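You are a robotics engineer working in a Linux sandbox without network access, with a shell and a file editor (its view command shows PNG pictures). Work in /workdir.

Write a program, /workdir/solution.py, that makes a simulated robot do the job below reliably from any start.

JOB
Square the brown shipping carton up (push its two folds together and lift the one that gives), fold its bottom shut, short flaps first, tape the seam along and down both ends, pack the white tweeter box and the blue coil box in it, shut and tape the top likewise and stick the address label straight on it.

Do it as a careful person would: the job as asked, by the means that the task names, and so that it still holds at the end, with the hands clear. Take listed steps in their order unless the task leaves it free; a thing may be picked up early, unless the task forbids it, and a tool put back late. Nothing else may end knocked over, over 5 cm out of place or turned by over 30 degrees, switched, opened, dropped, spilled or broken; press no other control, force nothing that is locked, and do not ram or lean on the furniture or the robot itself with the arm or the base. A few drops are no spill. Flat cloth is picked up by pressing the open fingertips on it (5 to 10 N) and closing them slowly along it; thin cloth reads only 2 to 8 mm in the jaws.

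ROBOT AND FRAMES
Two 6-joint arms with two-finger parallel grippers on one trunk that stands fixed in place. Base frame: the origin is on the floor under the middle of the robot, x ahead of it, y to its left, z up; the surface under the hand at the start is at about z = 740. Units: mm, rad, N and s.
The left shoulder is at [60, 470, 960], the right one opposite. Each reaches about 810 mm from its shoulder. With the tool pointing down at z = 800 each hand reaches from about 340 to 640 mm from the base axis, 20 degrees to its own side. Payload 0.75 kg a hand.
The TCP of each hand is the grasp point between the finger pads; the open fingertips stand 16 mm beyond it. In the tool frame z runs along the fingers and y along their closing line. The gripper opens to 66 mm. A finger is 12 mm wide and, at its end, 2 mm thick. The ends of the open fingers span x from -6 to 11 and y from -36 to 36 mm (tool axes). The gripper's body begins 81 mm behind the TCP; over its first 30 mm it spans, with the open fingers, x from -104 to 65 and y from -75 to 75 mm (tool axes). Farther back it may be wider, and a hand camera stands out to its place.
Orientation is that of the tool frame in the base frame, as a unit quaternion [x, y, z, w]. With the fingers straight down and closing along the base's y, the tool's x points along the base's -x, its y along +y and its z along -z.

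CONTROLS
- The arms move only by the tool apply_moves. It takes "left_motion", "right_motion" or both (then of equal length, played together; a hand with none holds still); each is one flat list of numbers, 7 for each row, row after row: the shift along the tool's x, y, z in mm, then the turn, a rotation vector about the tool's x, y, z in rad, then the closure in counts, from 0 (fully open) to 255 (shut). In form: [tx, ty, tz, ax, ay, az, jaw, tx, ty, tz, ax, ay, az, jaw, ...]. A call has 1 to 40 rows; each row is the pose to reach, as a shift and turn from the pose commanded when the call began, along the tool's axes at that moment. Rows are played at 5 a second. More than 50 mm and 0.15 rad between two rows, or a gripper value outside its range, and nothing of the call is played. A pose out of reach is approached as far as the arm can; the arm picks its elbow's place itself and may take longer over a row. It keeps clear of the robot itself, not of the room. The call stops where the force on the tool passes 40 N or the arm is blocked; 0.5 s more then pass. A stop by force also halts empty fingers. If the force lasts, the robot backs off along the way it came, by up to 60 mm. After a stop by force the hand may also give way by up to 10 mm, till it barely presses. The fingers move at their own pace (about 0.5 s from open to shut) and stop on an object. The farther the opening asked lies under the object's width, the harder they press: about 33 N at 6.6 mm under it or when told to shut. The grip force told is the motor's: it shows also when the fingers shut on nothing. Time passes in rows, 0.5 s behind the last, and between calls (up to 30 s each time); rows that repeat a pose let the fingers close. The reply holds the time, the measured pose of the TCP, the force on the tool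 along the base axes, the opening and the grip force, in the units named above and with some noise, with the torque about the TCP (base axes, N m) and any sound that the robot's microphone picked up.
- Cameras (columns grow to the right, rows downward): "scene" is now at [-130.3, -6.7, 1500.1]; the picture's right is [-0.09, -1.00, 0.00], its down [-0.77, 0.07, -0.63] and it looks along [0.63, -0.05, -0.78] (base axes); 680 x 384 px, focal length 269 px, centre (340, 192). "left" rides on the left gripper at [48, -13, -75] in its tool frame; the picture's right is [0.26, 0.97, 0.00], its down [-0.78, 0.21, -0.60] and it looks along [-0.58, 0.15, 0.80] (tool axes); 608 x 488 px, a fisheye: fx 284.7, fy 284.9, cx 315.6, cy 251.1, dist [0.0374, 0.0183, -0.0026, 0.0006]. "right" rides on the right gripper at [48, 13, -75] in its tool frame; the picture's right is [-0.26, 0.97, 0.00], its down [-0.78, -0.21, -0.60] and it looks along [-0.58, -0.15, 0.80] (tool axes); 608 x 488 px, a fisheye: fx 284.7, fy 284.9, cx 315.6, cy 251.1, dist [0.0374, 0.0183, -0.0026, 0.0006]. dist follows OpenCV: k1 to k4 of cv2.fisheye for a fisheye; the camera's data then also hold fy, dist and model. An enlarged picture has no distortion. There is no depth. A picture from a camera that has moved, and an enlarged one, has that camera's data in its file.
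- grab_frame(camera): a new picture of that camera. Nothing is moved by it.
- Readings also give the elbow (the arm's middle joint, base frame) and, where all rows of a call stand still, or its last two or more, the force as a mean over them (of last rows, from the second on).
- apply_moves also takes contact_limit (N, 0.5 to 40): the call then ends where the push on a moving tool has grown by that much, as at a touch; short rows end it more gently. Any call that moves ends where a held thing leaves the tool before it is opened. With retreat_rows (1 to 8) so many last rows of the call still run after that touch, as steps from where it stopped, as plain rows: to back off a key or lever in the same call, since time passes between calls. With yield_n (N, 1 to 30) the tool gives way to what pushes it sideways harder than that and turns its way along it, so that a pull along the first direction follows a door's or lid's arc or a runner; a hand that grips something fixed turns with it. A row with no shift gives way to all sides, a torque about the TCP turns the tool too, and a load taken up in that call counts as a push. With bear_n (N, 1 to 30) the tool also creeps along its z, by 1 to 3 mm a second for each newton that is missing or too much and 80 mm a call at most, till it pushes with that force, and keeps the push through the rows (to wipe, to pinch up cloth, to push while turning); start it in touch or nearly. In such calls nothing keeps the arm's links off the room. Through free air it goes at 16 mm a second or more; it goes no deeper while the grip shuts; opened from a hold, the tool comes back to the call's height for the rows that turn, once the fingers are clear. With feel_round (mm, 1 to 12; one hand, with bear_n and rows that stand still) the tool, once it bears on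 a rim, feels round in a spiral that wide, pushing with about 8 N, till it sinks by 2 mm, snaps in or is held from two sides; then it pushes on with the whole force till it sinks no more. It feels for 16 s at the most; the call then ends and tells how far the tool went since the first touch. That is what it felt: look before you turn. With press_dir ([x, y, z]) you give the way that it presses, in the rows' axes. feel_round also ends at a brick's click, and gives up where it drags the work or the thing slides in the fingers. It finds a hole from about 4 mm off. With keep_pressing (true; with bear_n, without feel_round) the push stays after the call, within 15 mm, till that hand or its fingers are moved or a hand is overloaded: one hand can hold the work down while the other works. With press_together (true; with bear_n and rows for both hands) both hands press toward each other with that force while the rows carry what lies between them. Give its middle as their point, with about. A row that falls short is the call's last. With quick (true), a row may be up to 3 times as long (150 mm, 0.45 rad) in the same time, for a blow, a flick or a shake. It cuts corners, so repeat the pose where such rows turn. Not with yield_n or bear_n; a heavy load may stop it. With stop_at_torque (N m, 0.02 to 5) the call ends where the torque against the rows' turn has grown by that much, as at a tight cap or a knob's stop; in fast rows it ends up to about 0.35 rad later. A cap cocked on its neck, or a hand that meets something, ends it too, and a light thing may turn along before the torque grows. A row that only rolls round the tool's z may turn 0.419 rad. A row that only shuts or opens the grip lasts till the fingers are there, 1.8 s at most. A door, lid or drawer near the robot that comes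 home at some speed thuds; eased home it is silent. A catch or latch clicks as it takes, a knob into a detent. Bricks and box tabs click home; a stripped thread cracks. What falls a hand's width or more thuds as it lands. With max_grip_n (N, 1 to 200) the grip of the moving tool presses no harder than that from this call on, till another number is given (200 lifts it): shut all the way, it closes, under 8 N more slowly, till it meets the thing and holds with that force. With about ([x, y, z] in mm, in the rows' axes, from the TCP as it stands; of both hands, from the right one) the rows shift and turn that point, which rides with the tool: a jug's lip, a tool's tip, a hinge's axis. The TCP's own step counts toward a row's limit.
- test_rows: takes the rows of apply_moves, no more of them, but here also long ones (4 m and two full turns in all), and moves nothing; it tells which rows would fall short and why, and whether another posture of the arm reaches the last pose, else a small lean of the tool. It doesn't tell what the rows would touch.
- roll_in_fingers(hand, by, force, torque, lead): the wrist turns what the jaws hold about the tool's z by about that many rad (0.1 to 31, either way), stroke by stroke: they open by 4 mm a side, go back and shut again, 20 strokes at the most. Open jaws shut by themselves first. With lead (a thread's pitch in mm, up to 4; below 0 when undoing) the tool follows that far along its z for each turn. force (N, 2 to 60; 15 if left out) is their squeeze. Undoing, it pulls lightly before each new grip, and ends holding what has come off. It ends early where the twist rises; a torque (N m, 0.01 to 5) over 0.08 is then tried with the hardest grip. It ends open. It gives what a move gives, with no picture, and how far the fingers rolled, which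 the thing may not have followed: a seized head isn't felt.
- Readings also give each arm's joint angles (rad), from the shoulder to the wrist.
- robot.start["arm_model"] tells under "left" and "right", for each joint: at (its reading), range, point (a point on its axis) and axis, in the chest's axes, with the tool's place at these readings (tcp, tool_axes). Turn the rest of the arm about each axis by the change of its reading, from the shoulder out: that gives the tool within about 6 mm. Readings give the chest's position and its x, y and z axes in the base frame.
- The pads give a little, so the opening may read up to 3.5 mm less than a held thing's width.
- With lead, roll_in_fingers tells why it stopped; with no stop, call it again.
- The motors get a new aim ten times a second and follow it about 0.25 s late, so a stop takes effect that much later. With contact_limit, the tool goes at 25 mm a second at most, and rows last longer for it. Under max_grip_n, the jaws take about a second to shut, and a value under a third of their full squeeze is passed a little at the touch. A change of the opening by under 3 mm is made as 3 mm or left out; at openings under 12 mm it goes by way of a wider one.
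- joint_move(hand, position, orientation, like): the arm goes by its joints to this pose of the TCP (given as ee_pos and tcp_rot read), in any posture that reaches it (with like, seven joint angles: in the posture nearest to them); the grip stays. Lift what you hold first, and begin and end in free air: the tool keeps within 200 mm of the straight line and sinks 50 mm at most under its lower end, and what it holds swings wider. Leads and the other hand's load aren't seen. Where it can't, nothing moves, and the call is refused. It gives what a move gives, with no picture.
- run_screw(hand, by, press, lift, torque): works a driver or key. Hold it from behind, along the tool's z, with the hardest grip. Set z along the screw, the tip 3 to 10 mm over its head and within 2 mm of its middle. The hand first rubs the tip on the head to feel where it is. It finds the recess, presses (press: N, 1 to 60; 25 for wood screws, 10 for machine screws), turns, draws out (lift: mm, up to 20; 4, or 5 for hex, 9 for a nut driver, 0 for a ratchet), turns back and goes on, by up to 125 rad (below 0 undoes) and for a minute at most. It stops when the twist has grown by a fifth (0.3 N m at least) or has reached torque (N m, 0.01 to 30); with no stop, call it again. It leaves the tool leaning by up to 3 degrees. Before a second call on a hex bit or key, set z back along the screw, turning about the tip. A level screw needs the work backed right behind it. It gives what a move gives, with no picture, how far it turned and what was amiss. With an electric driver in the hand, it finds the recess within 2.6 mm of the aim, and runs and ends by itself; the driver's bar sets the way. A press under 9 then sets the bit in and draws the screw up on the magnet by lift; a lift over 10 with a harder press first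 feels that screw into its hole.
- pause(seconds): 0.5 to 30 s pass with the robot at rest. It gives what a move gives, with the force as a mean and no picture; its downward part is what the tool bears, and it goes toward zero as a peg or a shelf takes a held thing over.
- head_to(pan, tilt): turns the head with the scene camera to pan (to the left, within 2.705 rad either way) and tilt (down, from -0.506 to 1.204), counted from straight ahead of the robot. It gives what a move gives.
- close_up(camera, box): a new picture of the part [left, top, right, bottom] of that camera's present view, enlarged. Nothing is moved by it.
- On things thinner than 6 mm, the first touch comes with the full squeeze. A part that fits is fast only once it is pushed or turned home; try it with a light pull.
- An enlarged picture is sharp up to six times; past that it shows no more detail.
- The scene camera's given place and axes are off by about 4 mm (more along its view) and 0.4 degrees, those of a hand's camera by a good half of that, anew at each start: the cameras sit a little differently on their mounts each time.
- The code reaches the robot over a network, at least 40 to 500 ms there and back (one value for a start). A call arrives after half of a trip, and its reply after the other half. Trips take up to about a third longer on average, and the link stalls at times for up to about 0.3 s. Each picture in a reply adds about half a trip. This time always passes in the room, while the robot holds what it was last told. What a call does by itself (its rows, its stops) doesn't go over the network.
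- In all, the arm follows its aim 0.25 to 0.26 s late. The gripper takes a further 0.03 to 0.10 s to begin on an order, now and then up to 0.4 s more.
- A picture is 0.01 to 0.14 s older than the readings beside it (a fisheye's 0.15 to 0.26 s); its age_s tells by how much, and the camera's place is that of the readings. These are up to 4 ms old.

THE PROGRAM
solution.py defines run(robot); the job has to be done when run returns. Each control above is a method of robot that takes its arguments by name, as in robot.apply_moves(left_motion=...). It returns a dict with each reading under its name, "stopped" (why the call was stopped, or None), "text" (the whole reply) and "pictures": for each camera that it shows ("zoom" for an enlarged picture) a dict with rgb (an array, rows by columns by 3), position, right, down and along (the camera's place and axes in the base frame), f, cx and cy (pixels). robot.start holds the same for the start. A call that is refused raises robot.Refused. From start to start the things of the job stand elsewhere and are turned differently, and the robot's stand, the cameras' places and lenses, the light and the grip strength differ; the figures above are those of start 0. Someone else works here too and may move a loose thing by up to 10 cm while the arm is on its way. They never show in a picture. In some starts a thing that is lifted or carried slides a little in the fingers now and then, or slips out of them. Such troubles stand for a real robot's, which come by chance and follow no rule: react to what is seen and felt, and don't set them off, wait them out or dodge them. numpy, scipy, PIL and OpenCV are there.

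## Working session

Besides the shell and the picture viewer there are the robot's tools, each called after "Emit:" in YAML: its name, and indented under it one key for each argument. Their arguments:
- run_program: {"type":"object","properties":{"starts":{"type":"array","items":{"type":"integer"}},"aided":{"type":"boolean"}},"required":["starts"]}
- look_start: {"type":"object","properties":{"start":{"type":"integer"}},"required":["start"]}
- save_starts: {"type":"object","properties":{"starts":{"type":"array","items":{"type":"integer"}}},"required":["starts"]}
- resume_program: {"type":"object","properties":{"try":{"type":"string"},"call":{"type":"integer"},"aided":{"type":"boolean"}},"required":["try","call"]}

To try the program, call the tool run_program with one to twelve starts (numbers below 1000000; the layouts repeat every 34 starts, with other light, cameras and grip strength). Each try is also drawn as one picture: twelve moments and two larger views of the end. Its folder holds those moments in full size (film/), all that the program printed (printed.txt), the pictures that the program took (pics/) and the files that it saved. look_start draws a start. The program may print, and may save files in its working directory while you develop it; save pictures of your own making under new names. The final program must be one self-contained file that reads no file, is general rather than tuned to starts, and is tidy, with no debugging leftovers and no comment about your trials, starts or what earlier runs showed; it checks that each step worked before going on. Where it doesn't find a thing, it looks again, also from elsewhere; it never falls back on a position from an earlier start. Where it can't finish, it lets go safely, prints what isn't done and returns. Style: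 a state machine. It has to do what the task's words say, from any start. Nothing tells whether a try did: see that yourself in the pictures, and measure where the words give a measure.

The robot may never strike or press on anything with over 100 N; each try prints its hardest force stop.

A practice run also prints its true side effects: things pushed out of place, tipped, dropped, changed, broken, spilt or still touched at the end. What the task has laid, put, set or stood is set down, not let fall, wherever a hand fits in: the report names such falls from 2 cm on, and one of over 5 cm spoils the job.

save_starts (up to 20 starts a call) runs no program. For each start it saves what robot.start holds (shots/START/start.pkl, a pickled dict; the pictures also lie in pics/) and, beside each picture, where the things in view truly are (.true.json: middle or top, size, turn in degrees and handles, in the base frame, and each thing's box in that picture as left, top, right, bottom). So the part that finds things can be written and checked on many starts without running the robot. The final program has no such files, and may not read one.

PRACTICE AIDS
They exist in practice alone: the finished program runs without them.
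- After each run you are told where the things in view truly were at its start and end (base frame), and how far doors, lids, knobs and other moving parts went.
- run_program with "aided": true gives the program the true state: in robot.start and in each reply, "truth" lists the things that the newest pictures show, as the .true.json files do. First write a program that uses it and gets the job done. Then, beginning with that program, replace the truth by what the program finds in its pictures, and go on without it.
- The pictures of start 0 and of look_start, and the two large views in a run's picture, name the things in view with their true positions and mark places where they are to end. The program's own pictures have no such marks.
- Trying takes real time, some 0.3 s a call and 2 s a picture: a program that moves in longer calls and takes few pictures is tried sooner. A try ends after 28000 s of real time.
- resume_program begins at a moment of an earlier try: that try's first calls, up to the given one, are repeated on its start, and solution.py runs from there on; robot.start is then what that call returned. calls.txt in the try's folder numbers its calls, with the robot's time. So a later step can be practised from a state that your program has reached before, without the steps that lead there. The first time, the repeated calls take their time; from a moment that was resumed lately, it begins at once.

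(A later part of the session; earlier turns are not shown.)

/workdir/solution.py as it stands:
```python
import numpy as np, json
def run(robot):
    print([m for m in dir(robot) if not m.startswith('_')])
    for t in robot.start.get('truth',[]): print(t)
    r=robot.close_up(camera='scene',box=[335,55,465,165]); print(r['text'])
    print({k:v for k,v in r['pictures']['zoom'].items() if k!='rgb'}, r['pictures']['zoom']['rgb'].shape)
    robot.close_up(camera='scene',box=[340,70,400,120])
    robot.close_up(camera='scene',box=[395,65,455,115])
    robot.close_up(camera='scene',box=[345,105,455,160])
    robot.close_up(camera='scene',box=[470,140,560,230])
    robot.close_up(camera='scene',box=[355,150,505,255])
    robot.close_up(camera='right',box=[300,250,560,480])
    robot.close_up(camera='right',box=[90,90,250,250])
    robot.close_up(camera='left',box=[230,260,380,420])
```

Emit:
run_program:
  starts: [0]
  aided: true

```text
start 0: the program ran to its end; ended at 2 s after 9 calls; force stops 0; side effects: none; picture: runs/003_start0/film.png
truly, at the start (base frame, mm): brown shipping carton middle [392.0, -290.0, 742.0], turned -74.0 degrees; white tweeter box middle [376.0, -77.0, 769.0], turned 86.0 degrees; brown shipping carton inside top [350.0, -303.0, 818.0], turned -74.0 degrees; blue coil box middle [380.0, 13.0, 765.0], turned 90.0 degrees; address label middle [518.0, 11.0, 815.0], turned -98.0 degrees; orange parts tray middle [378.0, -32.0, 746.0], turned 88.0 degrees; brown shipping carton back bottom flap middle [348.0, -459.0, 751.0], turned to 0.0 degrees (shut 90.0, open 0.0); brown shipping carton back wall middle [434.0, -434.0, 751.0], turned to 178.0 degrees (shut 90.0, open 0.0); label feeder middle [544.0, 8.0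, 777.0], turned -98.0 degrees; brown shipping carton left wall middle [383.0, -257.0, 748.0], turned to 2.0 degrees (shut 90.0, open 0.0); brown shipping carton left bottom flap middle [301.0, -280.0, 748.0], turned to 0.0 degrees (shut 90.0, open 0.0); brown shipping carton back top flap middle [519.0, -410.0, 751.0], turned to 0.0 degrees (shut 90.0, open 0.0); brown shipping carton front bottom flap middle [307.0, -315.0, 742.0], turned to 0.0 degrees (shut 90.0, open 0.0); brown shipping carton left top flap middle [464.0, -233.0, 748.0], turned to 0.0 degrees (shut 90.0, open 0.0); brown shipping carton front top flap middle [478.0, -266.0, 742.0], turned to 0.0 degrees (shut 90.0, open 0.0); red tape gun middle [435.0, -660.0, 769.0], turned 0.0 degrees
truly, at the end (base frame, mm): brown shipping carton middle [392.0, -290.0, 742.0], turned -74.0 degrees; white tweeter box middle [376.0, -77.0, 769.0], turned 86.0 degrees; brown shipping carton inside top [350.0, -303.0, 818.0], turned -74.0 degrees; blue coil box middle [380.0, 13.0, 765.0], turned 90.0 degrees; address label middle [518.0, 11.0, 815.0], turned -98.0 degrees; orange parts tray middle [378.0, -32.0, 746.0], turned 88.0 degrees; brown shipping carton back bottom flap middle [348.0, -459.0, 751.0], turned to 0.0 degrees (shut 90.0, open 0.0); brown shipping carton back wall middle [434.0, -434.0, 751.0], turned to 178.0 degrees (shut 90.0, open 0.0); label feeder middle [544.0, 8.0, 777.0], turned -98.0 degrees; brown shipping carton left wall middle [383.0, -257.0, 748.0], turned to 2.0 degrees (shut 90.0, open 0.0); brown shipping carton left bottom flap middle [301.0, -280.0, 748.0], turned to 0.0 degrees (shut 90.0, open 0.0); brown shipping carton back top flap middle [519.0, -410.0, 751.0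], turned to 0.0 degrees (shut 90.0, open 0.0); brown shipping carton front bottom flap middle [307.0, -315.0, 742.0], turned to 0.0 degrees (shut 90.0, open 0.0); brown shipping carton left top flap middle [464.0, -233.0, 748.0], turned to 0.0 degrees (shut 90.0, open 0.0); brown shipping carton front top flap middle [478.0, -266.0, 742.0], turned to 0.0 degrees (shut 90.0, open 0.0); red tape gun middle [435.0, -660.0, 769.0], turned 0.0 degrees
truly, parts that move: brown shipping carton back bottom flap turns from 90 (shut) to 0 (open) degrees: 0 at the start, 0 to 0 on the way, 0 at the end; brown shipping carton back wall turns from 90 (shut) to 0 (open) degrees: 178 at the start, 178 to 178 on the way, 178 at the end; brown shipping carton left wall turns from 90 (shut) to 0 (open) degrees: 2 at the start, 2 to 2 on the way, 2 at the end; brown shipping carton left bottom flap turns from 90 (shut) to 0 (open) degrees: 0 at the start, 0 to 0 on the way, 0 at the end; brown shipping carton back top flap turns from 90 (shut) to 0 (open) degrees: 0 at the start, 0 to 0 on the way, 0 at the end; brown shipping carton front bottom flap turns from 90 (shut) to 0 (open) degrees: 0 at the start, 0 to 0 on the way, 0 at the end; brown shipping carton left top flap turns from 90 (shut) to 0 (open) degrees: 0 at the start, 0 to 0 on the way, 0 at the end; brown shipping carton front top flap turns from 90 (shut) to 0 (open) degrees: 0 at the start, 0 to 0 on the way, 0 at the end
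 13.0], 'yaw': 88.0, 'tilt': 0, 'foot_top_z': [740.0, 753.0]}
{'name': 'brown shipping carton back bottom flap', 'centre': [348.0, -459.0, 751.0], 'handles': [[330.0, -501.0, 751.0]], 'moves': 'turns', 'axis': [0.28, -0.96, 0.0], 'pivot': [385.0, -448.0, 751.0], 'now': 0.0, 'shut_open': [90.0, 0.0]}
{'name': 'brown shipping carton back wall', 'centre': [434.0, -434.0, 751.0], 'moves': 'turns', 'axis': [-0.96, -0.28, 0.0], 'pivot': [464.0, -540.0, 749.0], 'now': 178.0, 'shut_open': [90.0, 0.0]}
{'name': 'label feeder', 'centre': [544.0, 8.0, 777.0], 'size': [120.0, 118.0, 75.0], 'yaw': -98.0, 'tilt': 0, 'foot_top_z': [740.0, 815.0]}
{'name': 'brown shipping carton left wall', 'centre': [383.0, -257.0, 748.0], 'moves': 'turns', 'axis': [-0.96, -0.28, 0.0], 'pivot': [403.0, -329.0, 749.0], 'now': 2.0, 'shut_open': [90.0, 0.0]}
{'name': 'brown shipping carton left bottom flap', 'centre': [301.0, -280.0, 748.0], 'handles': [[279.0, -311.0, 749.0]], 'moves': 'turns', 'axis': [0.28, -0.96, 0.03], 'pivot': [338.0, -269.0, 748.0], 'now': 0.0, 'shut_open': [90.0, 0.0]}
{'name': 'brown shipping carton back top flap', 'centre': [519.0, -410.0, 751.0], 'handles': [[548.0, -402.0, 751.0]], 'moves': 'turns', 'axis': [-0.28, 0.96, 0.0], 'pivot': [482.0, -420.0, 751.0], 'now': 0.0, 'shut_open': [90.0, 0.0]}
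{'name': 'brown shipping carton front bottom flap', 'centre': [307.0, -315.0, 742.0], 'handles': [[269.0, -289.0, 742.0]], 'moves': 'turns', 'axis': [-0.28, 0.96, 0.0], 'pivot': [344.0, -304.0, 742.0], 'now': 0.0, 'shut_open': [90.0, 0.0]}
{'name': 'brown shipping carton left top flap', 'centre': [464.0, -233.0, 748.0], 'handles': [[493.0, -225.0, 748.0]], 'moves': 'turns', 'axis': [-0.28, 0.96, -0.03], 'pivot': [428.0, -244.0, 748.0], 'now': 0.0, 'shut_open': [90.0, 0.0]}
{'name': 'brown shipping carton front top flap', 'centre': [478.0, -266.0, 742.0], 'handles': [[506.0, -258.0, 742.0]], 'moves': 'turns', 'axis': [0.28, -0.96, 0.0], 'pivot': [441.0, -276.0, 742.0], 'now': 0.0, 'shut_open': [90.0, 0.0]}
{'name': 'red tape gun', 'centre': [435.0, -660.0, 769.0], 'size': [307.0, 125.0, 58.0], 'yaw': 0.0, 'tilt': 0, 'foot_top_z': [740.0, 798.0], 'handles': [[342.0, -677.0, 769.0]]}
3.49 times; it has an f, cx and cy of its own
{'position': array([-130.3,   -6.7, 1500.1]), 'right': array([-0.0861, -0.9963,  0.    ]), 'down': array([-0.7723,  0.0667, -0.6317]), 'along': array([ 0.6294, -0.0544, -0.7752]), 'f': 939.7, 'cx': 130.5, 'cy': 478.3, 'age_s': 0.018} (384, 680, 3)
```

```bash
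cd /workdir; ls -R runs/003_start0; head -c 1500 runs/003_start0/printed.txt; cat runs/003_start0/calls.txt; cat > tools/mont.py <<'E'
import sys
from PIL import Image, ImageDraw
# usage: mont.py out cols scale files...
out=sys.argv[1]; cols=int(sys.argv[2]); sc=float(sys.argv[3]); fs=sys.argv[4:]
ims=[Image.open(f).convert('RGB') for f in fs]
ims=[i.resize((int(i.width*sc),int(i.height*sc)),Image.LANCZOS) for i in ims]
w=max(i.width for i in ims);h=max(i.height for i in ims)
W=Image.new('RGB',(w*cols,h*((len(ims)+cols-1)//cols)))
for k,i in enumerate(ims):
    ImageDraw.Draw(i).text((3,3),fs[k].split('/')[-1],fill=(255,255,0))
    W.paste(i,(k%cols*w,k//cols*h))
W.save(out)
E
python3 tools/mont.py scratch/m.png 3 1 runs/003_start0/pics/*zoom*.png
```

```text
runs/003_start0:
calls.txt
film
film.png
pics
printed.txt
solution.py

runs/003_start0/film:
00_0s.png
01_0s.png
02_0s.png
03_0s.png
04_0s.png
05_0s.png
06_2s.png
07_2s.png
08_2s.png
09_2s.png
10_2s.png
11_2s.png

runs/003_start0/pics:
000_left.json
000_left.png
000_right.json
000_right.png
000_scene.json
000_scene.png
001_zoom.json
001_zoom.png
002_zoom.json
002_zoom.png
003_zoom.json
003_zoom.png
004_zoom.json
004_zoom.png
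005_zoom.json
005_zoom.png
006_zoom.json
006_zoom.png
007_zoom.json
007_zoom.png
008_zoom.json
008_zoom.png
009_zoom.json
009_zoom.png
['Refused', 'start']
{'name': 'brown shipping carton', 'centre': [392.0, -290.0, 742.0], 'size': [220.0, 101.0, 4.0], 'yaw': -74.0, 'tilt': 0, 'foot_top_z': [740.0, 743.0]}
{'name': 'white tweeter box', 'centre': [376.0, -77.0, 769.0], 'size': [56.0, 75.0, 48.0], 'yaw': 86.0, 'tilt': 0, 'foot_top_z': [745.0, 793.0]}
{'name': 'brown shipping carton inside', 'top': [350.0, -303.0, 818.0], 'size': [208.0, 138.0], 'yaw': -74.0}
{'name': 'blue coil box', 'centre': [380.0, 13.0, 765.0], 'size': [50.0, 85.0, 40.0], 'yaw': 90.0, 'tilt': 0, 'foot_top_z': [745.0, 785.0]}
{'name': 'address label', 'centre': [518.0, 11.0, 815.0], 'size': [76.0, 114.0, 0.0], 'yaw': -98.0, 'tilt': 0, 'foot_top_z': [814.0, 816.0]}
{'name': 'orange parts tray', 'centre': [378.0, -32.0, 746.0], 'size': [190.0, 140.0, 13.0], 'yaw': 88.0, 'tilt': 0, 'foot_top_z': [740.0, 753.0]}
{'name': 'brown shipping carton back bottom flap', 'centre': [348.0, -459.0, 751.0], 'handles': [[330.0, -501.0, 751.0]], 'moves': 'turns', 'axis': [0.28, -0.96, 0.0], 'pivot': [385.0, -448.0, 751.0], 'now': 0.0, 'shut_open': [90.0, 0.0]}
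{'name': 'brown shipping carton back wall', 'centre': [434.0, -434.0, 751.0], 'moves': 'turns', 'axis': [-0.96, -0.28, 0.0], 'pivot': [464.0, -540.0, 749.0], 'now': 178.0, 'shut_open': [90.0, 0.0]}
{'name': 'label feeder', 'centre': [544.0, 8.0, 777.0], 'size': [120.0, 118.0, 75.0], 'yaw': -98.0, 'tilt': 0, 'foot_top_z': [740.0, 815.0]}
{'name': 'brown shipping carton left wall', 'centre': [383.0, -2571 0.1 s close_up
2 0.3 s close_up
3 0.5 s close_up
4 0.6 s close_up
5 0.8 s close_up
6 1.0 s close_up
7 1.2 s close_up
8 1.4 s close_up
9 1.6 s close_up
```

View /workdir/scratch/m.png

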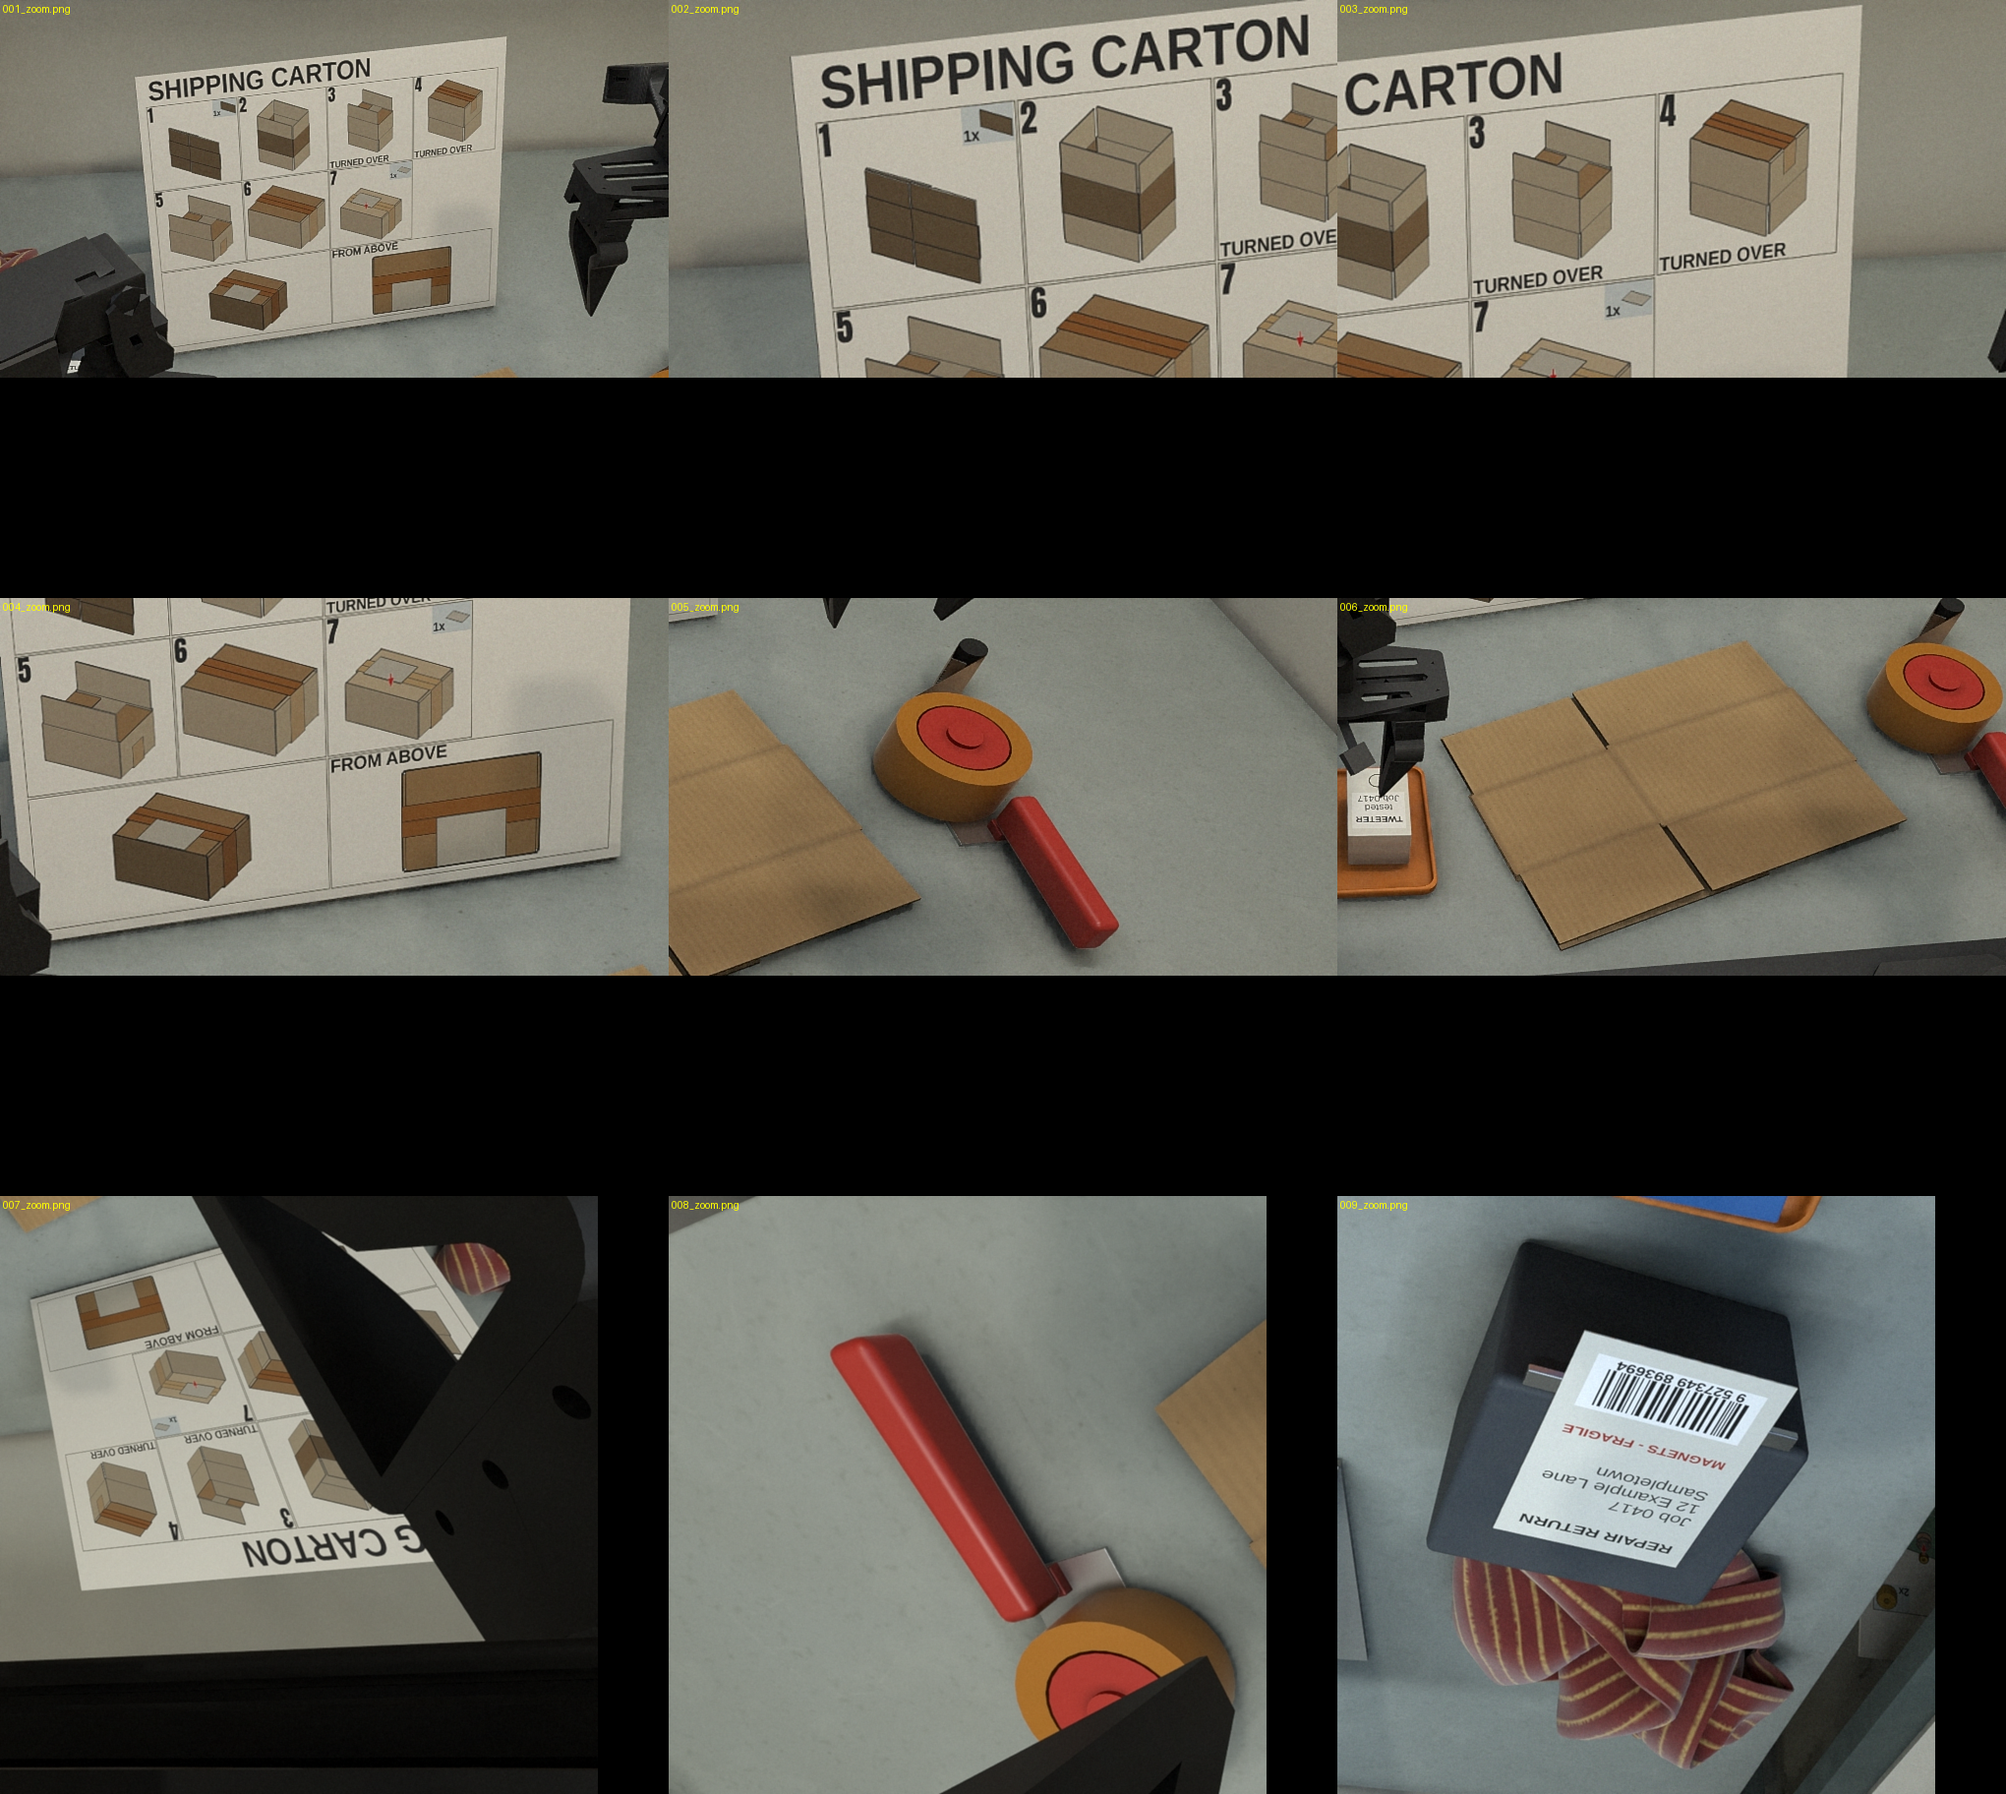

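```bash
cd /workdir
python3 - <<'E'
import pickle,numpy as np
for s in (0,1,11):
    st=pickle.load(open(f'/workdir/shots/{s}/start.pkl','rb'))
    for h in ('left','right'):
        m=st['arm_model'][h]
        from scipy.spatial.transform import Rotation as R
        # bring model to zero readings
        P=np.array(m['point']);A=np.array(m['axis']);tcp=np.array(m['tcp']);T=np.array(m['tool_axes']).T
        q=np.array(m['at'])
        for i in range(7):
            if i==2: continue
            Rm=R.from_rotvec(-q[i]*A[i]/np.linalg.norm(A[i])).as_matrix()
            P[i+1:]=(P[i+1:]-P[i])@Rm.T+P[i];A[i+1:]=A[i+1:]@Rm.T;tcp=Rm@(tcp-P[i])+P[i];T=Rm@T
        np.set_printoptions(precision=3,suppress=True,linewidth=200)
        if s==0: print(h,P.round(1).tolist(),A.round(3).tolist())
        print(h,tcp,T.round(3).tolist())
E
```

```text
left [[60.0, 470.0, -48.0], [60.0, 470.0, 0.0], [60.0, 470.0, 0.0], [119.5, 470.0, 300.0], [119.6, 470.0, 500.0], [119.6, 470.0, 600.0], [119.6, 470.0, 704.7]] [[0.0, 0.0, -1.0], [0.0, 1.0, 0.0], [0.0, 0.0, 0.0], [0.0, 1.0, -0.0], [-0.0, 0.0, -1.0], [0.0, 1.0, -0.0], [-0.0, 0.0, -1.0]]
left [119.609 469.988 799.707] [[1.0, 0.001, -0.001], [-0.001, 1.0, -0.0], [0.001, -0.0, 1.0]]
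right [[60.0, -470.0, -48.1], [60.0, -470.0, 0.0], [60.0, -470.0, 0.0], [119.6, -470.0, 300.0], [119.6, -470.0, 500.0], [119.6, -470.0, 600.0], [119.5, -470.1, 704.7]] [[0.0, 0.0, 1.0], [-0.0, 1.0, 0.0], [0.0, 0.0, 0.0], [-0.0, 1.0, -0.0], [-0.0, -0.0, 1.0], [-0.0, 1.0, 0.0], [-0.0, -0.0, 1.0]]
right [ 119.434 -470.018  799.661] [[1.0, -0.001, -0.001], [0.001, 1.0, -0.0], [0.001, 0.0, 1.0]]
left [119.613 469.976 799.715] [[1.0, 0.001, -0.001], [-0.001, 1.0, -0.0], [0.001, 0.0, 1.0]]
right [ 119.355 -470.029  799.829] [[1.0, -0.001, -0.001], [0.001, 1.0, 0.0], [0.001, -0.0, 1.0]]
left [119.353 469.94  799.767] [[1.0, 0.001, -0.001], [-0.001, 1.0, 0.0], [0.001, -0.0, 1.0]]
right [ 119.596 -470.012  799.851] [[1.0, -0.001, -0.001], [0.001, 1.0, 0.0], [0.001, -0.0, 1.0]]
```

```bash
cd /workdir; mkdir -p dev; cat > dev/base.py <<'E'
import numpy as np, cv2, json, pickle, time
from scipy.spatial.transform import Rotation as Rot
np.set_printoptions(precision=1,suppress=True,linewidth=200)
X,Y,Z=np.eye(3)
def V(*a): return np.array(a,float)
def unit(v): v=np.asarray(v,float); return v/np.linalg.norm(v)
def rot(axis,deg): return Rot.from_rotvec(unit(axis)*np.radians(deg)).as_matrix()
def rv(R): return Rot.from_matrix(R).as_rotvec()
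def mat(v): return Rot.from_rotvec(v).as_matrix()
DOWN=np.diag([-1.,1,-1])
def tool(az,tilt=0,roll=0):
    """fingers lean by tilt (deg from straight down) toward azimuth az; roll about the fingers"""
    return rot(Z,az)@rot(Y,-tilt)@DOWN@rot(Z,roll)
SH={'left':V(60,470,960),'right':V(60,-470,960)}
SG={'left':-1,'right':1}
LO=V(-3.054,-1.815,0.035,-3.054,-1.8326,-3.054);HI=V(3.054,1.2217,3.1067,3.054,2.199,3.054)
def _rz(a): c,s=np.cos(a),np.sin(a); return np.array([[c,-s,0],[s,c,0],[0,0,1]])
def _ry(a): c,s=np.cos(a),np.sin(a); return np.array([[c,0,s],[0,1,0],[-s,0,c]])
def chain(h,q):
    s=SG[h];R1=_rz(s*q[0]);R2=R1@_ry(q[1]);e=SH[h]+R2@V(59.55,0,300);R3=R2@_ry(q[2]);w=e+R3@V(0,0,300)
    R4=R3@_rz(s*q[3]);R5=R4@_ry(q[4]);R6=R5@_rz(s*q[5]);p=w+R6@V(0,0,199.7)
    return p,R6,[SH[h],SH[h],e,w,w,w],[s*Z,R1[:,1],R1[:,1],s*R3[:,2],R4[:,1],s*R5[:,2]]
def fk(h,q): return chain(h,q)[:2]
def ik(h,p,R,flip=False):
    s=SG[h];w=p-R[:,2]*199.7-SH[h];a=np.arctan2(w[1],w[0]);r=np.hypot(w[0],w[1]);d=np.linalg.norm(w)
    L1=np.hypot(59.55,300);o=np.arctan2(59.55,300)
    c=(d*d-L1*L1-300**2)/(2*L1*300)
    if abs(c)>1: return None
    b=np.arccos(c);t=np.arctan2(r,w[2])-np.arctan2(300*np.sin(b),L1+300*np.cos(b))
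    q1=t-o;q2=b+o
    M=(_rz(a)@_ry(q1+q2)).T@R
    q4=np.arccos(np.clip(M[2,2],-1,1));q3=np.arctan2(M[1,2],M[0,2]);q5=np.arctan2(M[2,1],-M[2,0])
    if flip: q4=-q4;q3=q3-np.sign(q3)*np.pi;q5=q5-np.sign(q5)*np.pi
    return V(s*a,q1,q2,s*q3,q4,s*q5)
def ok(q,m=0.03): return q is not None and (q>LO+m).all() and (q<HI-m).all()
class Bot:
    def __init__(s,robot,cmd=None):
        s.r=robot;s.last=robot.start;s.log=[]
        s.cmd={h:s.pose(h) for h in SH};s.jaw={h:0 for h in SH}
        s.truth={}
        s.note(robot.start)
    def note(s,r):
        for t in r.get('truth') or []: s.truth[t['name'].replace('brown shipping carton','C').strip()]=t
        if 'left_ee_pos' in r: s.last=r
        return r
    def pose(s,h): return np.array(s.last[h+'_ee_pos']),Rot.from_quat(s.last[h+'_tcp_rot']).as_matrix()
    def q(s,h): return np.delete(np.array(s.last[h+'_joint angles']),2)
    def force(s,h): return np.array(s.last[h+'_ft_force'])
    def play(s,paths,**kw):
        """paths: hand -> list of (p,R,jaw)"""
        n=max(len(v) for v in paths.values())
        paths={h:v+[v[-1]]*(n-len(v)) for h,v in paths.items()}
        for i in range(0,n,40):
            a={}
            for h,v in paths.items():
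                p0,R0=s.cmd[h]
                a[h+'_motion']=[float(x) for p,R,j in v[i:i+40] for x in (*(R0.T@(p-p0)),*rv(R0.T@R),j)]
            r=s.note(s.r.apply_moves(**a,**kw))
            for h,v in paths.items():
                p,R,j=v[i:i+40][-1];s.cmd[h]=(p,R);s.jaw[h]=j
            if r['stopped']:
                print('STOP',r['stopped'])
                for h in paths: s.cmd[h]=s.pose(h)
                return r
        return r
    def line(s,h,pts,step=30,ang=0.12):
        p0,R0=s.cmd[h];j=s.jaw[h];out=[]
        for pt in pts:
            p=p0 if pt[0] is None else np.asarray(pt[0],float);R=R0 if len(pt)<2 or pt[1] is None else pt[1]
            if len(pt)>2: j=pt[2]
            w=rv(R0.T@R);n=int(max(1,np.ceil(np.linalg.norm(p-p0)/step),np.ceil(np.linalg.norm(w)/ang)))
            out+=[(p0+(p-p0)*k/n,R0@mat(w*k/n),j) for k in range(1,n+1)]
            p0,R0=p,R
        return out
    def go(s,h,p=None,R=None,jaw=None,step=30,ang=0.12,**kw):
        return s.play({h:s.line(h,[(p,R,s.jaw[h] if jaw is None else jaw)],step,ang)},**kw)
    def jm(s,h,p,R):
        q=ik(h,p,R)
        r=s.note(s.r.joint_move(hand=h,position=[float(x) for x in p],orientation=[float(x) for x in Rot.from_matrix(R).as_quat()],like=[float(x) for x in np.insert(q,2,0)]))
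        s.cmd[h]=(np.asarray(p,float),R);return r
    def rep(s,h,tag=''):
        p,R=s.pose(h);pc,Rc=s.cmd[h]
        print(tag,h[0],'p',p,'err',p-pc,np.degrees(rv(R@Rc.T)),'F',s.force(h),'gap',s.last[h+'_finger_gap'])
    def grab(s,c): return s.note(s.r.grab_frame(camera=c))['pictures'][c]
    def zoom(s,c,box): return s.note(s.r.close_up(camera=c,box=[int(x) for x in box]))['pictures']['zoom']
def project(c,P):
    d=np.atleast_2d(P)-c['position'];x,y,z=d@c['right'],d@c['down'],d@c['along']
    if c.get('model')=='fisheye':
        r=np.hypot(x,y)+1e-9;t=np.arctan2(r,z);k=c['dist'];td=t*(1+k[0]*t**2+k[1]*t**4+k[2]*t**6+k[3]*t**8)
        return np.stack([c['cx']+c['f']*td*x/r,c['cy']+c['fy']*td*y/r],-1)
    return np.stack([c['cx']+c['f']*x/z,c['cy']+c['f']*y/z],-1)
def rays(c,uv):
    uv=np.atleast_2d(uv).astype(float);x=(uv[:,0]-c['cx'])/c['f'];y=(uv[:,1]-c['cy'])/c.get('fy',c['f']);z=np.ones(len(x))
    if c.get('model')=='fisheye':
        td=np.hypot(x,y)+1e-9;t=td.copy();k=c['dist']
        for _ in range(12): t=td/(1+k[0]*t**2+k[1]*t**4+k[2]*t**6+k[3]*t**8)
        x,y,z=x/td*np.sin(t),y/td*np.sin(t),np.cos(t)
    d=np.outer(x,c['right'])+np.outer(y,c['down'])+np.outer(z,c['along'])
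    return d/np.linalg.norm(d,axis=1,keepdims=True)
def onz(c,uv,z):
    d=rays(c,uv);return c['position']+d*((z-c['position'][2])/d[:,2])[:,None]
def zoom_at(b,cam,P,half):
    u,v=project(cam,P)[0];w=half;h=half*384/680
    l=np.clip(u-w,0,680-2*w);t=np.clip(v-h,0,384-2*h)
    return b.zoom('scene',[l,t,l+2*w,t+2*h])
def loadpic(f):
    c=json.load(open(f.replace('.png','.json')))
    for k in ('position','right','down','along'): c[k]=np.array(c[k])
    c['rgb']=cv2.imread(f)[:,:,::-1].copy();return c
E
cat > tools/mk.sh <<'E'
#!/bin/bash
cd /workdir; cat dev/base.py "$@" > solution.py; python3 -m py_compile solution.py
E
chmod +x tools/mk.sh
cat > dev/e1.py <<'E'
def run(robot):
    b=Bot(robot);h='right'
    print(ik(h,*b.pose(h))*57.3,b.q(h)*57.3,ik('left',*b.pose('left'))*57.3,b.q('left')*57.3)
    r=b.go(h,V(450,-600,930),tool(-20,0));print(r['text'],list(r['pictures']),[k for k in r]);b.rep(h)
    b.grab(h)
    b.go(h,V(560,-660,900),tool(-20,0));b.rep(h);b.grab(h)
    b.zoom(h,[200,100,420,320])
    b.go(h,V(590,-670,860),tool(-20,-25));b.rep(h);b.grab(h)
    b.zoom(h,[200,100,420,320])
    b.go(h,V(530,-600,900),tool(-20,0))
    b.go(h,V(530,-590,830),tool(-90,20));b.rep(h);b.grab(h)
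    b.zoom(h,[180,140,440,400])
    b.go(h,V(530,-600,900),tool(-20,0))
    b.go(h,V(500,-730,900),tool(80,0))
    b.go(h,V(500,-740,830),tool(80,10));b.rep(h);b.grab(h)
    b.zoom(h,[180,140,440,400])
    r=robot.head_to(pan=-0.8,tilt=0.7);print(list(r['pictures']))
    c=b.grab('scene');zoom_at(b,c,V(520,-650,770),56)
E
tools/mk.sh dev/e1.py
```

```text
(no output)
```

Emit:
run_program:
  starts: [0]

```text
start 0: the program ran to its end; ended at 21 s after 20 calls; force stops 0; side effects: none; picture: runs/004_start0/film.png
truly, at the start (base frame, mm): brown shipping carton middle [392.0, -290.0, 742.0], turned -74.0 degrees; white tweeter box middle [376.0, -77.0, 769.0], turned 86.0 degrees; brown shipping carton inside top [350.0, -303.0, 818.0], turned -74.0 degrees; blue coil box middle [380.0, 13.0, 765.0], turned 90.0 degrees; address label middle [518.0, 11.0, 815.0], turned -98.0 degrees; orange parts tray middle [378.0, -32.0, 746.0], turned 88.0 degrees; brown shipping carton back bottom flap middle [348.0, -459.0, 751.0], turned to 0.0 degrees (shut 90.0, open 0.0); brown shipping carton back wall middle [434.0, -434.0, 751.0], turned to 178.0 degrees (shut 90.0, open 0.0); label feeder middle [544.0, 8.0, 777.0], turned -98.0 degrees; brown shipping carton left wall middle [383.0, -257.0, 748.0], turned to 2.0 degrees (shut 90.0, open 0.0); brown shipping carton left bottom flap middle [301.0, -280.0, 748.0], turned to 0.0 degrees (shut 90.0, open 0.0); brown shipping carton back top flap middle [519.0, -410.0, 751.0], turned to 0.0 degrees (shut 90.0, open 0.0); brown shipping carton front bottom flap middle [307.0, -315.0, 742.0], turned to 0.0 degrees (shut 90.0, open 0.0); brown shipping carton left top flap middle [464.0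, -233.0, 748.0], turned to 0.0 degrees (shut 90.0, open 0.0); brown shipping carton front top flap middle [478.0, -266.0, 742.0], turned to 0.0 degrees (shut 90.0, open 0.0); red tape gun middle [435.0, -660.0, 769.0], turned 0.0 degrees
truly, at the end (base frame, mm): brown shipping carton middle [392.0, -290.0, 742.0], turned -74.0 degrees; white tweeter box middle [376.0, -77.0, 769.0], turned 86.0 degrees; brown shipping carton inside top [350.0, -303.0, 818.0], turned -74.0 degrees; blue coil box middle [380.0, 13.0, 765.0], turned 90.0 degrees; address label middle [518.0, 11.0, 815.0], turned -98.0 degrees; red tape gun middle [435.0, -660.0, 769.0], turned 0.0 degrees; orange parts tray middle [378.0, -32.0, 746.0], turned 88.0 degrees; brown shipping carton right bottom flap middle [362.0, -492.0, 744.0], turned to -0.0 degrees (shut 90.0, open 0.0); brown shipping carton right top flap middle [525.0, -445.0, 744.0], turned to -0.0 degrees (shut 90.0, open 0.0); brown shipping carton back wall middle [434.0, -434.0, 751.0], turned to 178.0 degrees (shut 90.0, open 0.0); label feeder middle [544.0, 8.0, 777.0], turned -98.0 degrees; brown shipping carton back bottom flap middle [348.0, -459.0, 751.0], turned to 0.0 degrees (shut 90.0, open 0.0); brown shipping carton left wall middle [383.0, -257.0, 748.0], turned to 2.0 degrees (shut 90.0, open 0.0); brown shipping carton left bottom flap middle [301.0, -280.0, 748.0], turned to 0.0 degrees (shut 90.0, open 0.0); brown shipping carton back top flap middle [519.0, -410.0, 751.0], turned to 0.0 degrees (shut 90.0, open 0.0); brown shipping carton left top flap middle [464.0, -233.0, 748.0], turned to 0.0 degrees (shut 90.0, open 0.0)
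truly, parts that move: brown shipping carton back bottom flap turns from 90 (shut) to 0 (open) degrees: 0 at the start, 0 to 0 on the way, 0 at the end; brown shipping carton back wall turns from 90 (shut) to 0 (open) degrees: 178 at the start, 178 to 178 on the way, 178 at the end; brown shipping carton left wall turns from 90 (shut) to 0 (open) degrees: 2 at the start, 2 to 2 on the way, 2 at the end; brown shipping carton left bottom flap turns from 90 (shut) to 0 (open) degrees: 0 at the start, 0 to 0 on the way, 0 at the end; brown shipping carton back top flap turns from 90 (shut) to 0 (open) degrees: 0 at the start, 0 to 0 on the way, 0 at the end; brown shipping carton front bottom flap turns from 90 (shut) to 0 (open) degrees: 0 at the start, 0 to 0 on the way, 0 at the end; brown shipping carton left top flap turns from 90 (shut) to 0 (open) degrees: 0 at the start, 0 to 0 on the way, 0 at the end; brown shipping carton front top flap turns from 90 (shut) to 0 (open) degrees: 0 at the start, 0 to 0 on the way, 0 at the end
[  6.7  -7.5 101.4   0.1  86.7   6.6] [  6.7  -7.5 101.3   0.1  86.8   6.6] [65.7 45.3 40.9 -0.1 94.8 65.6] [65.6 45.2 41.1  0.  94.7 65.5]
clock: 2.2
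left_ee_pos: [287.5, -32.2, 948.1]
left_tcp_rot: [0.001, 1.0, 0.007, -0.003]
left_ft_force: [7.0, -16.0, 5.1]
left_moment: [0.21, 0.18, 0.0]
left_finger_gap: 65.9
left_grasp_force: 0.1
left_joint angles: [1.145, 0.787, 0.0, 0.721, 0.0, 1.648, 1.141]
left_elbow: [165.3, 238.1, 1129.0]
right_ee_pos: [446.5, -597.6, 931.4]
right_tcp_rot: [0.172, 0.985, 0.002, -0.002]
right_ft_force: [-14.3, 5.4, -2.8]
right_moment: [-0.02, 0.21, 0.02]
right_finger_gap: 65.9
right_grasp_force: 0.1
right_joint angles: [-0.321, 0.234, 0.0, 1.7, 0.003, 1.211, 0.023]
right_elbow: [180.9, -510.1, 1237.9]
right joints allow a turn about the tool's z of: [2.967, -2.967]
chest position: [-0.1, 0.0, 960.2]
chest axes: [[1.0, 0.0, 0.0], [0.0, 1.0, 0.0], [0.0, 0.0, 1.0]]
head pan, tilt: [-0.086, 0.887] [] ['stopped', 'text', 'clock', 'left_ee_pos', 'left_tcp_rot', 'left_ft_force', 'left_moment', 'left_finger_gap', 'left_grasp_force', 'left_joint angles', 'left_elbow', 'right_ee_pos', 'right_tcp_rot', 'right_ft_force', 'right_moment', 'right_finger_gap', 'right_grasp_force', 'right_joint angles', 'right_elbow', "right joints allow a turn about the tool's z of", 'chest position', 'chest axes', 'head pan, tilt', 'pictures']
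 r p [ 446.5 -597.6  931.4] err [-3.5  2.4  1.4] [0.3 0.2 0.2] F [-14.3   5.4  -2.8] gap 65.9
 r p [ 558.6 -656.9  899.3] err [-1.4  3.1 -0.7] [0.3 0.2 0.1] F [-22.5   9.1  -2.3] gap 65.9
 r p [ 574.3 -663.1  878.8] err [-15.7   6.9  18.8] [ -3.9 -11.7   0.1] F [-21.7   8.8  -2.1] gap 65.9
 r p [ 520.1 -587.2  834.1] err [-9.9  2.8  4.1] [ -3.6 -11.8   0.2] F [-16.2   0.    2.4] gap 65.9
 r p [ 490.5 -732.6  837.5] err [-9.5  7.4  7.5] [ -3.8 -11.7   0.1] F [-14.1  10.2   1.4] gap 65.9
[]
```

```bash
cd /workdir; ls runs/004_start0/pics/*.png | tr '\n' ' '; python3 tools/mont.py scratch/m.png 3 0.9 $(ls runs/004_start0/pics/*.png | grep -v 000_ | tail -9)
```

```text
runs/004_start0/pics/000_left.png runs/004_start0/pics/000_right.png runs/004_start0/pics/000_scene.png runs/004_start0/pics/002_right.png runs/004_start0/pics/004_right.png runs/004_start0/pics/005_zoom.png runs/004_start0/pics/008_right.png runs/004_start0/pics/009_zoom.png runs/004_start0/pics/012_right.png runs/004_start0/pics/013_zoom.png runs/004_start0/pics/019_right.png runs/004_start0/pics/020_zoom.png runs/004_start0/pics/022_scene.png runs/004_start0/pics/023_zoom.png 
```

View /workdir/scratch/m.png

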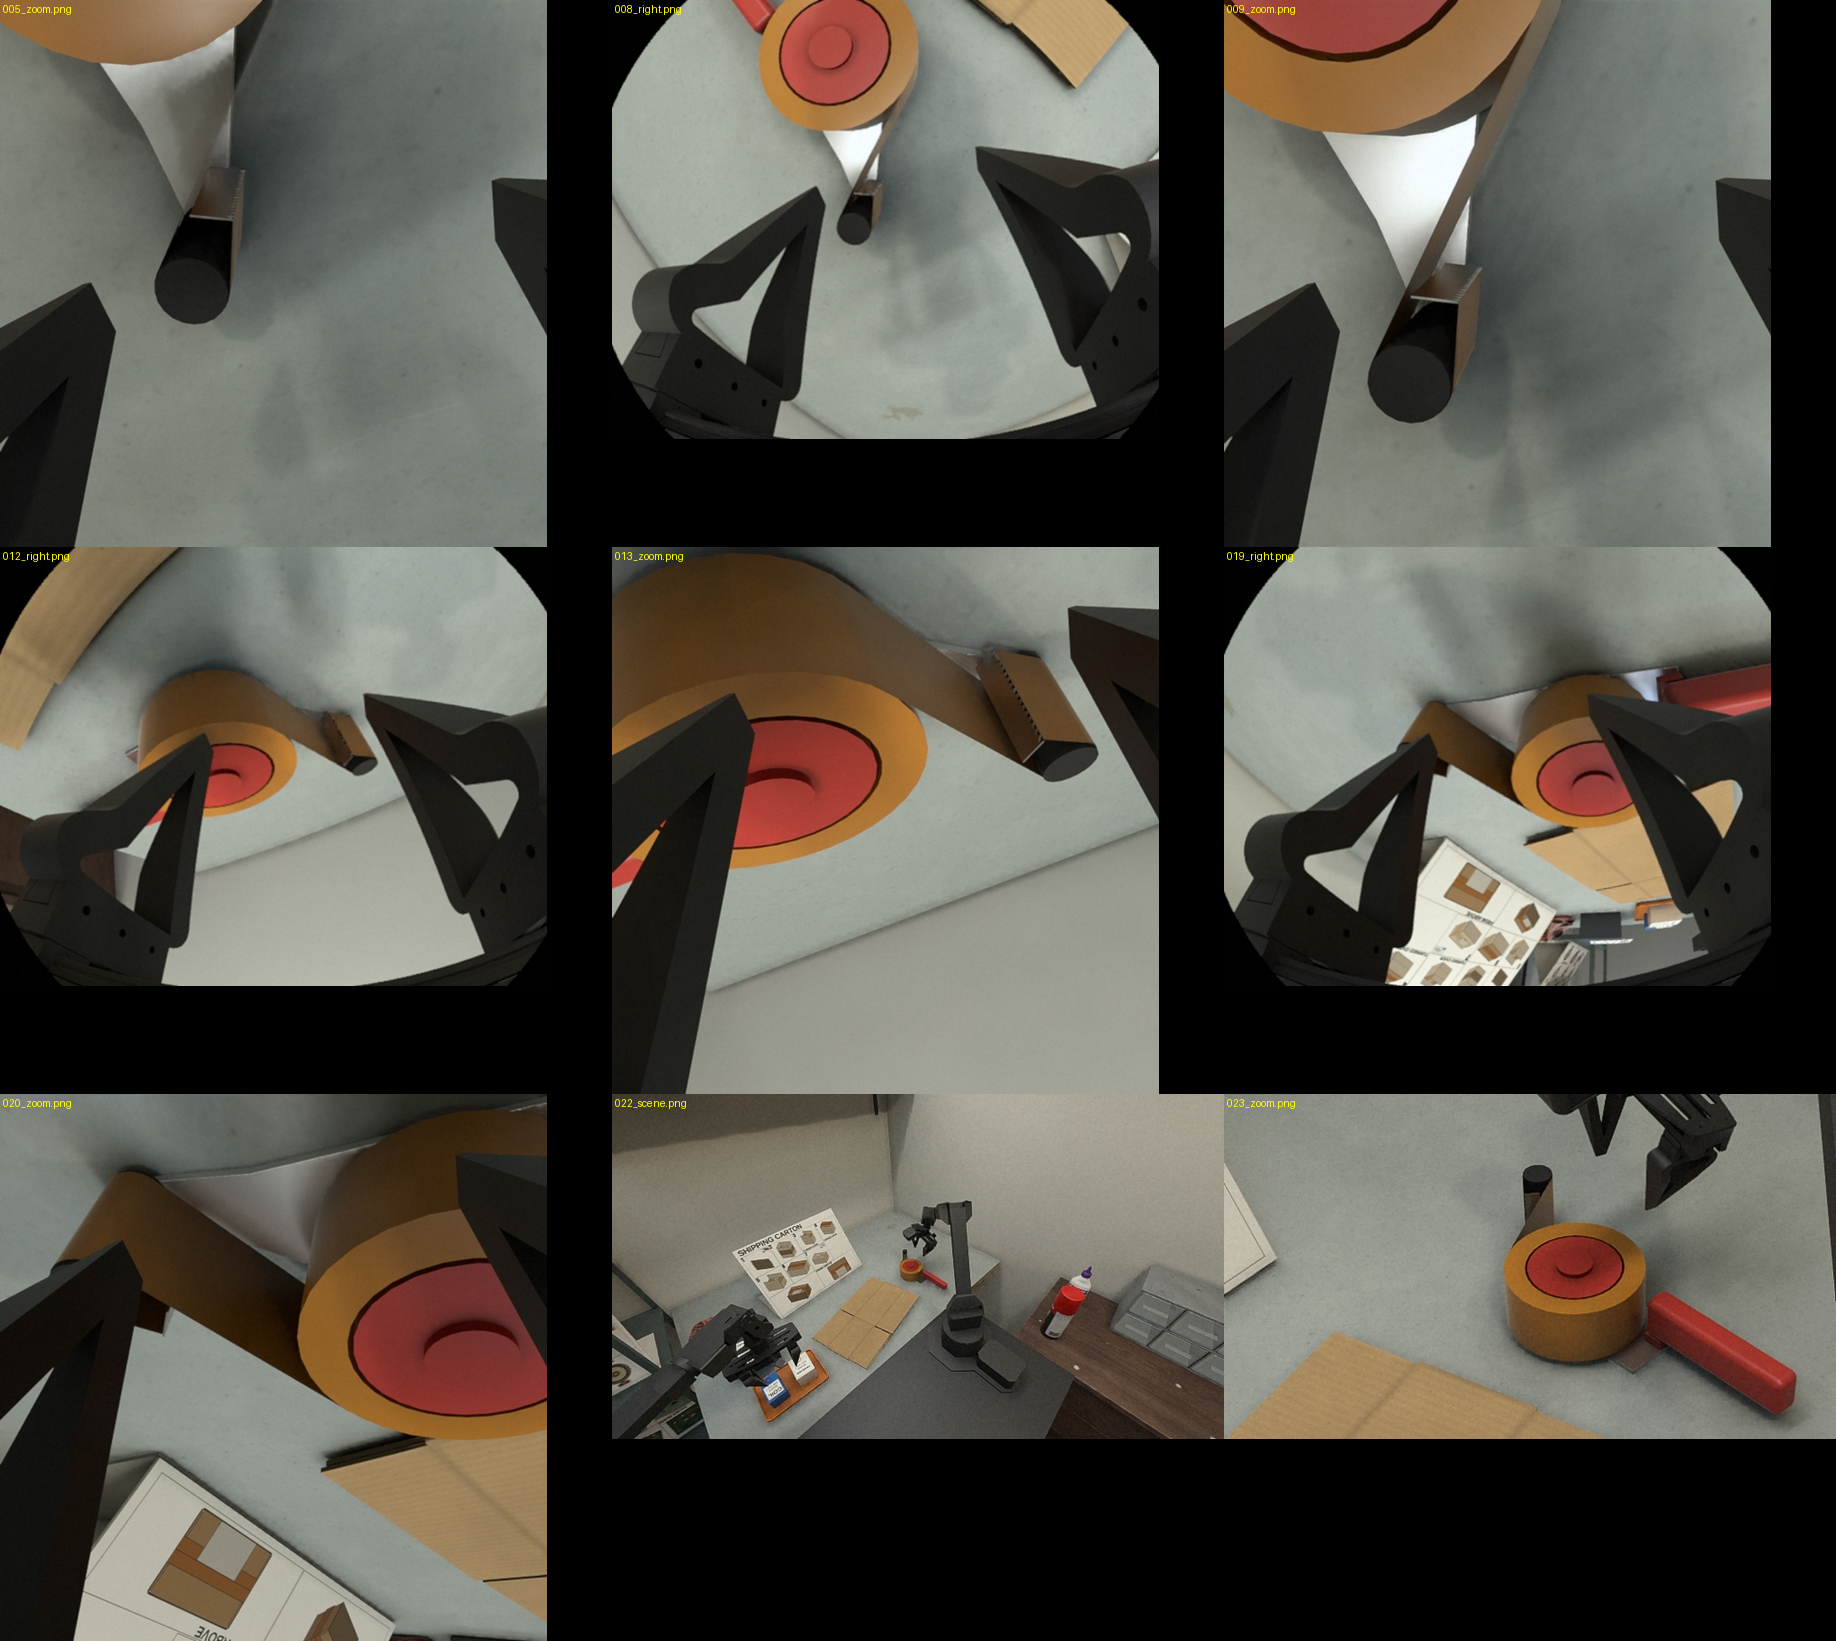

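```bash
cd /workdir; cat > tools/top.py <<'E'
import sys; sys.path.insert(0,'/workdir/dev')
from base import *
def top(c,z=740,x0=100,x1=900,y0=-950,y1=350,s=0.5,grid=100):
    xs=np.arange(x1,x0,-1/s);ys=np.arange(y1,y0,-1/s)
    G=np.stack(np.meshgrid(xs,ys,indexing='ij'),-1);P=np.concatenate([G,np.full(G.shape[:2]+(1,),z)],-1).reshape(-1,3)
    uv=project(c,P).reshape(G.shape[:2]+(2,)).astype(np.float32)
    im=cv2.remap(np.ascontiguousarray(c['rgb'][:,:,::-1]),uv[...,0]-.5,uv[...,1]-.5,cv2.INTER_CUBIC)
    if grid:
      for x in range(int(np.ceil(x0/grid)*grid),int(x1),grid):
        for y in range(int(np.ceil(y0/grid)*grid),int(y1),grid):
            cv2.drawMarker(im,(int((y1-y)*s),int((x1-x)*s)),(255,0,0) if y else (0,0,255),cv2.MARKER_CROSS,5)
        cv2.putText(im,str(x),(0,int((x1-x)*s)),0,0.35,(0,255,255))
      for y in range(int(np.ceil(y0/grid)*grid),int(y1),grid): cv2.putText(im,str(y),(int((y1-y)*s)-12,10),0,0.35,(0,255,255))
    return im
if __name__=='__main__':
    ims=[]
    for s in sys.argv[1:]:
        im=top(loadpic(f'shots/{s}/pics/000_scene.png'));cv2.putText(im,s,(30,40),0,1,(0,0,255),2);ims.append(im)
    cv2.imwrite('scratch/m.png',np.vstack([np.hstack(ims[i:i+3]) for i in range(0,len(ims),3)]))
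E
python3 tools/top.py 0 1 2 4 5 9 12 15 19 24 25 27
```

```text
(no output)
```

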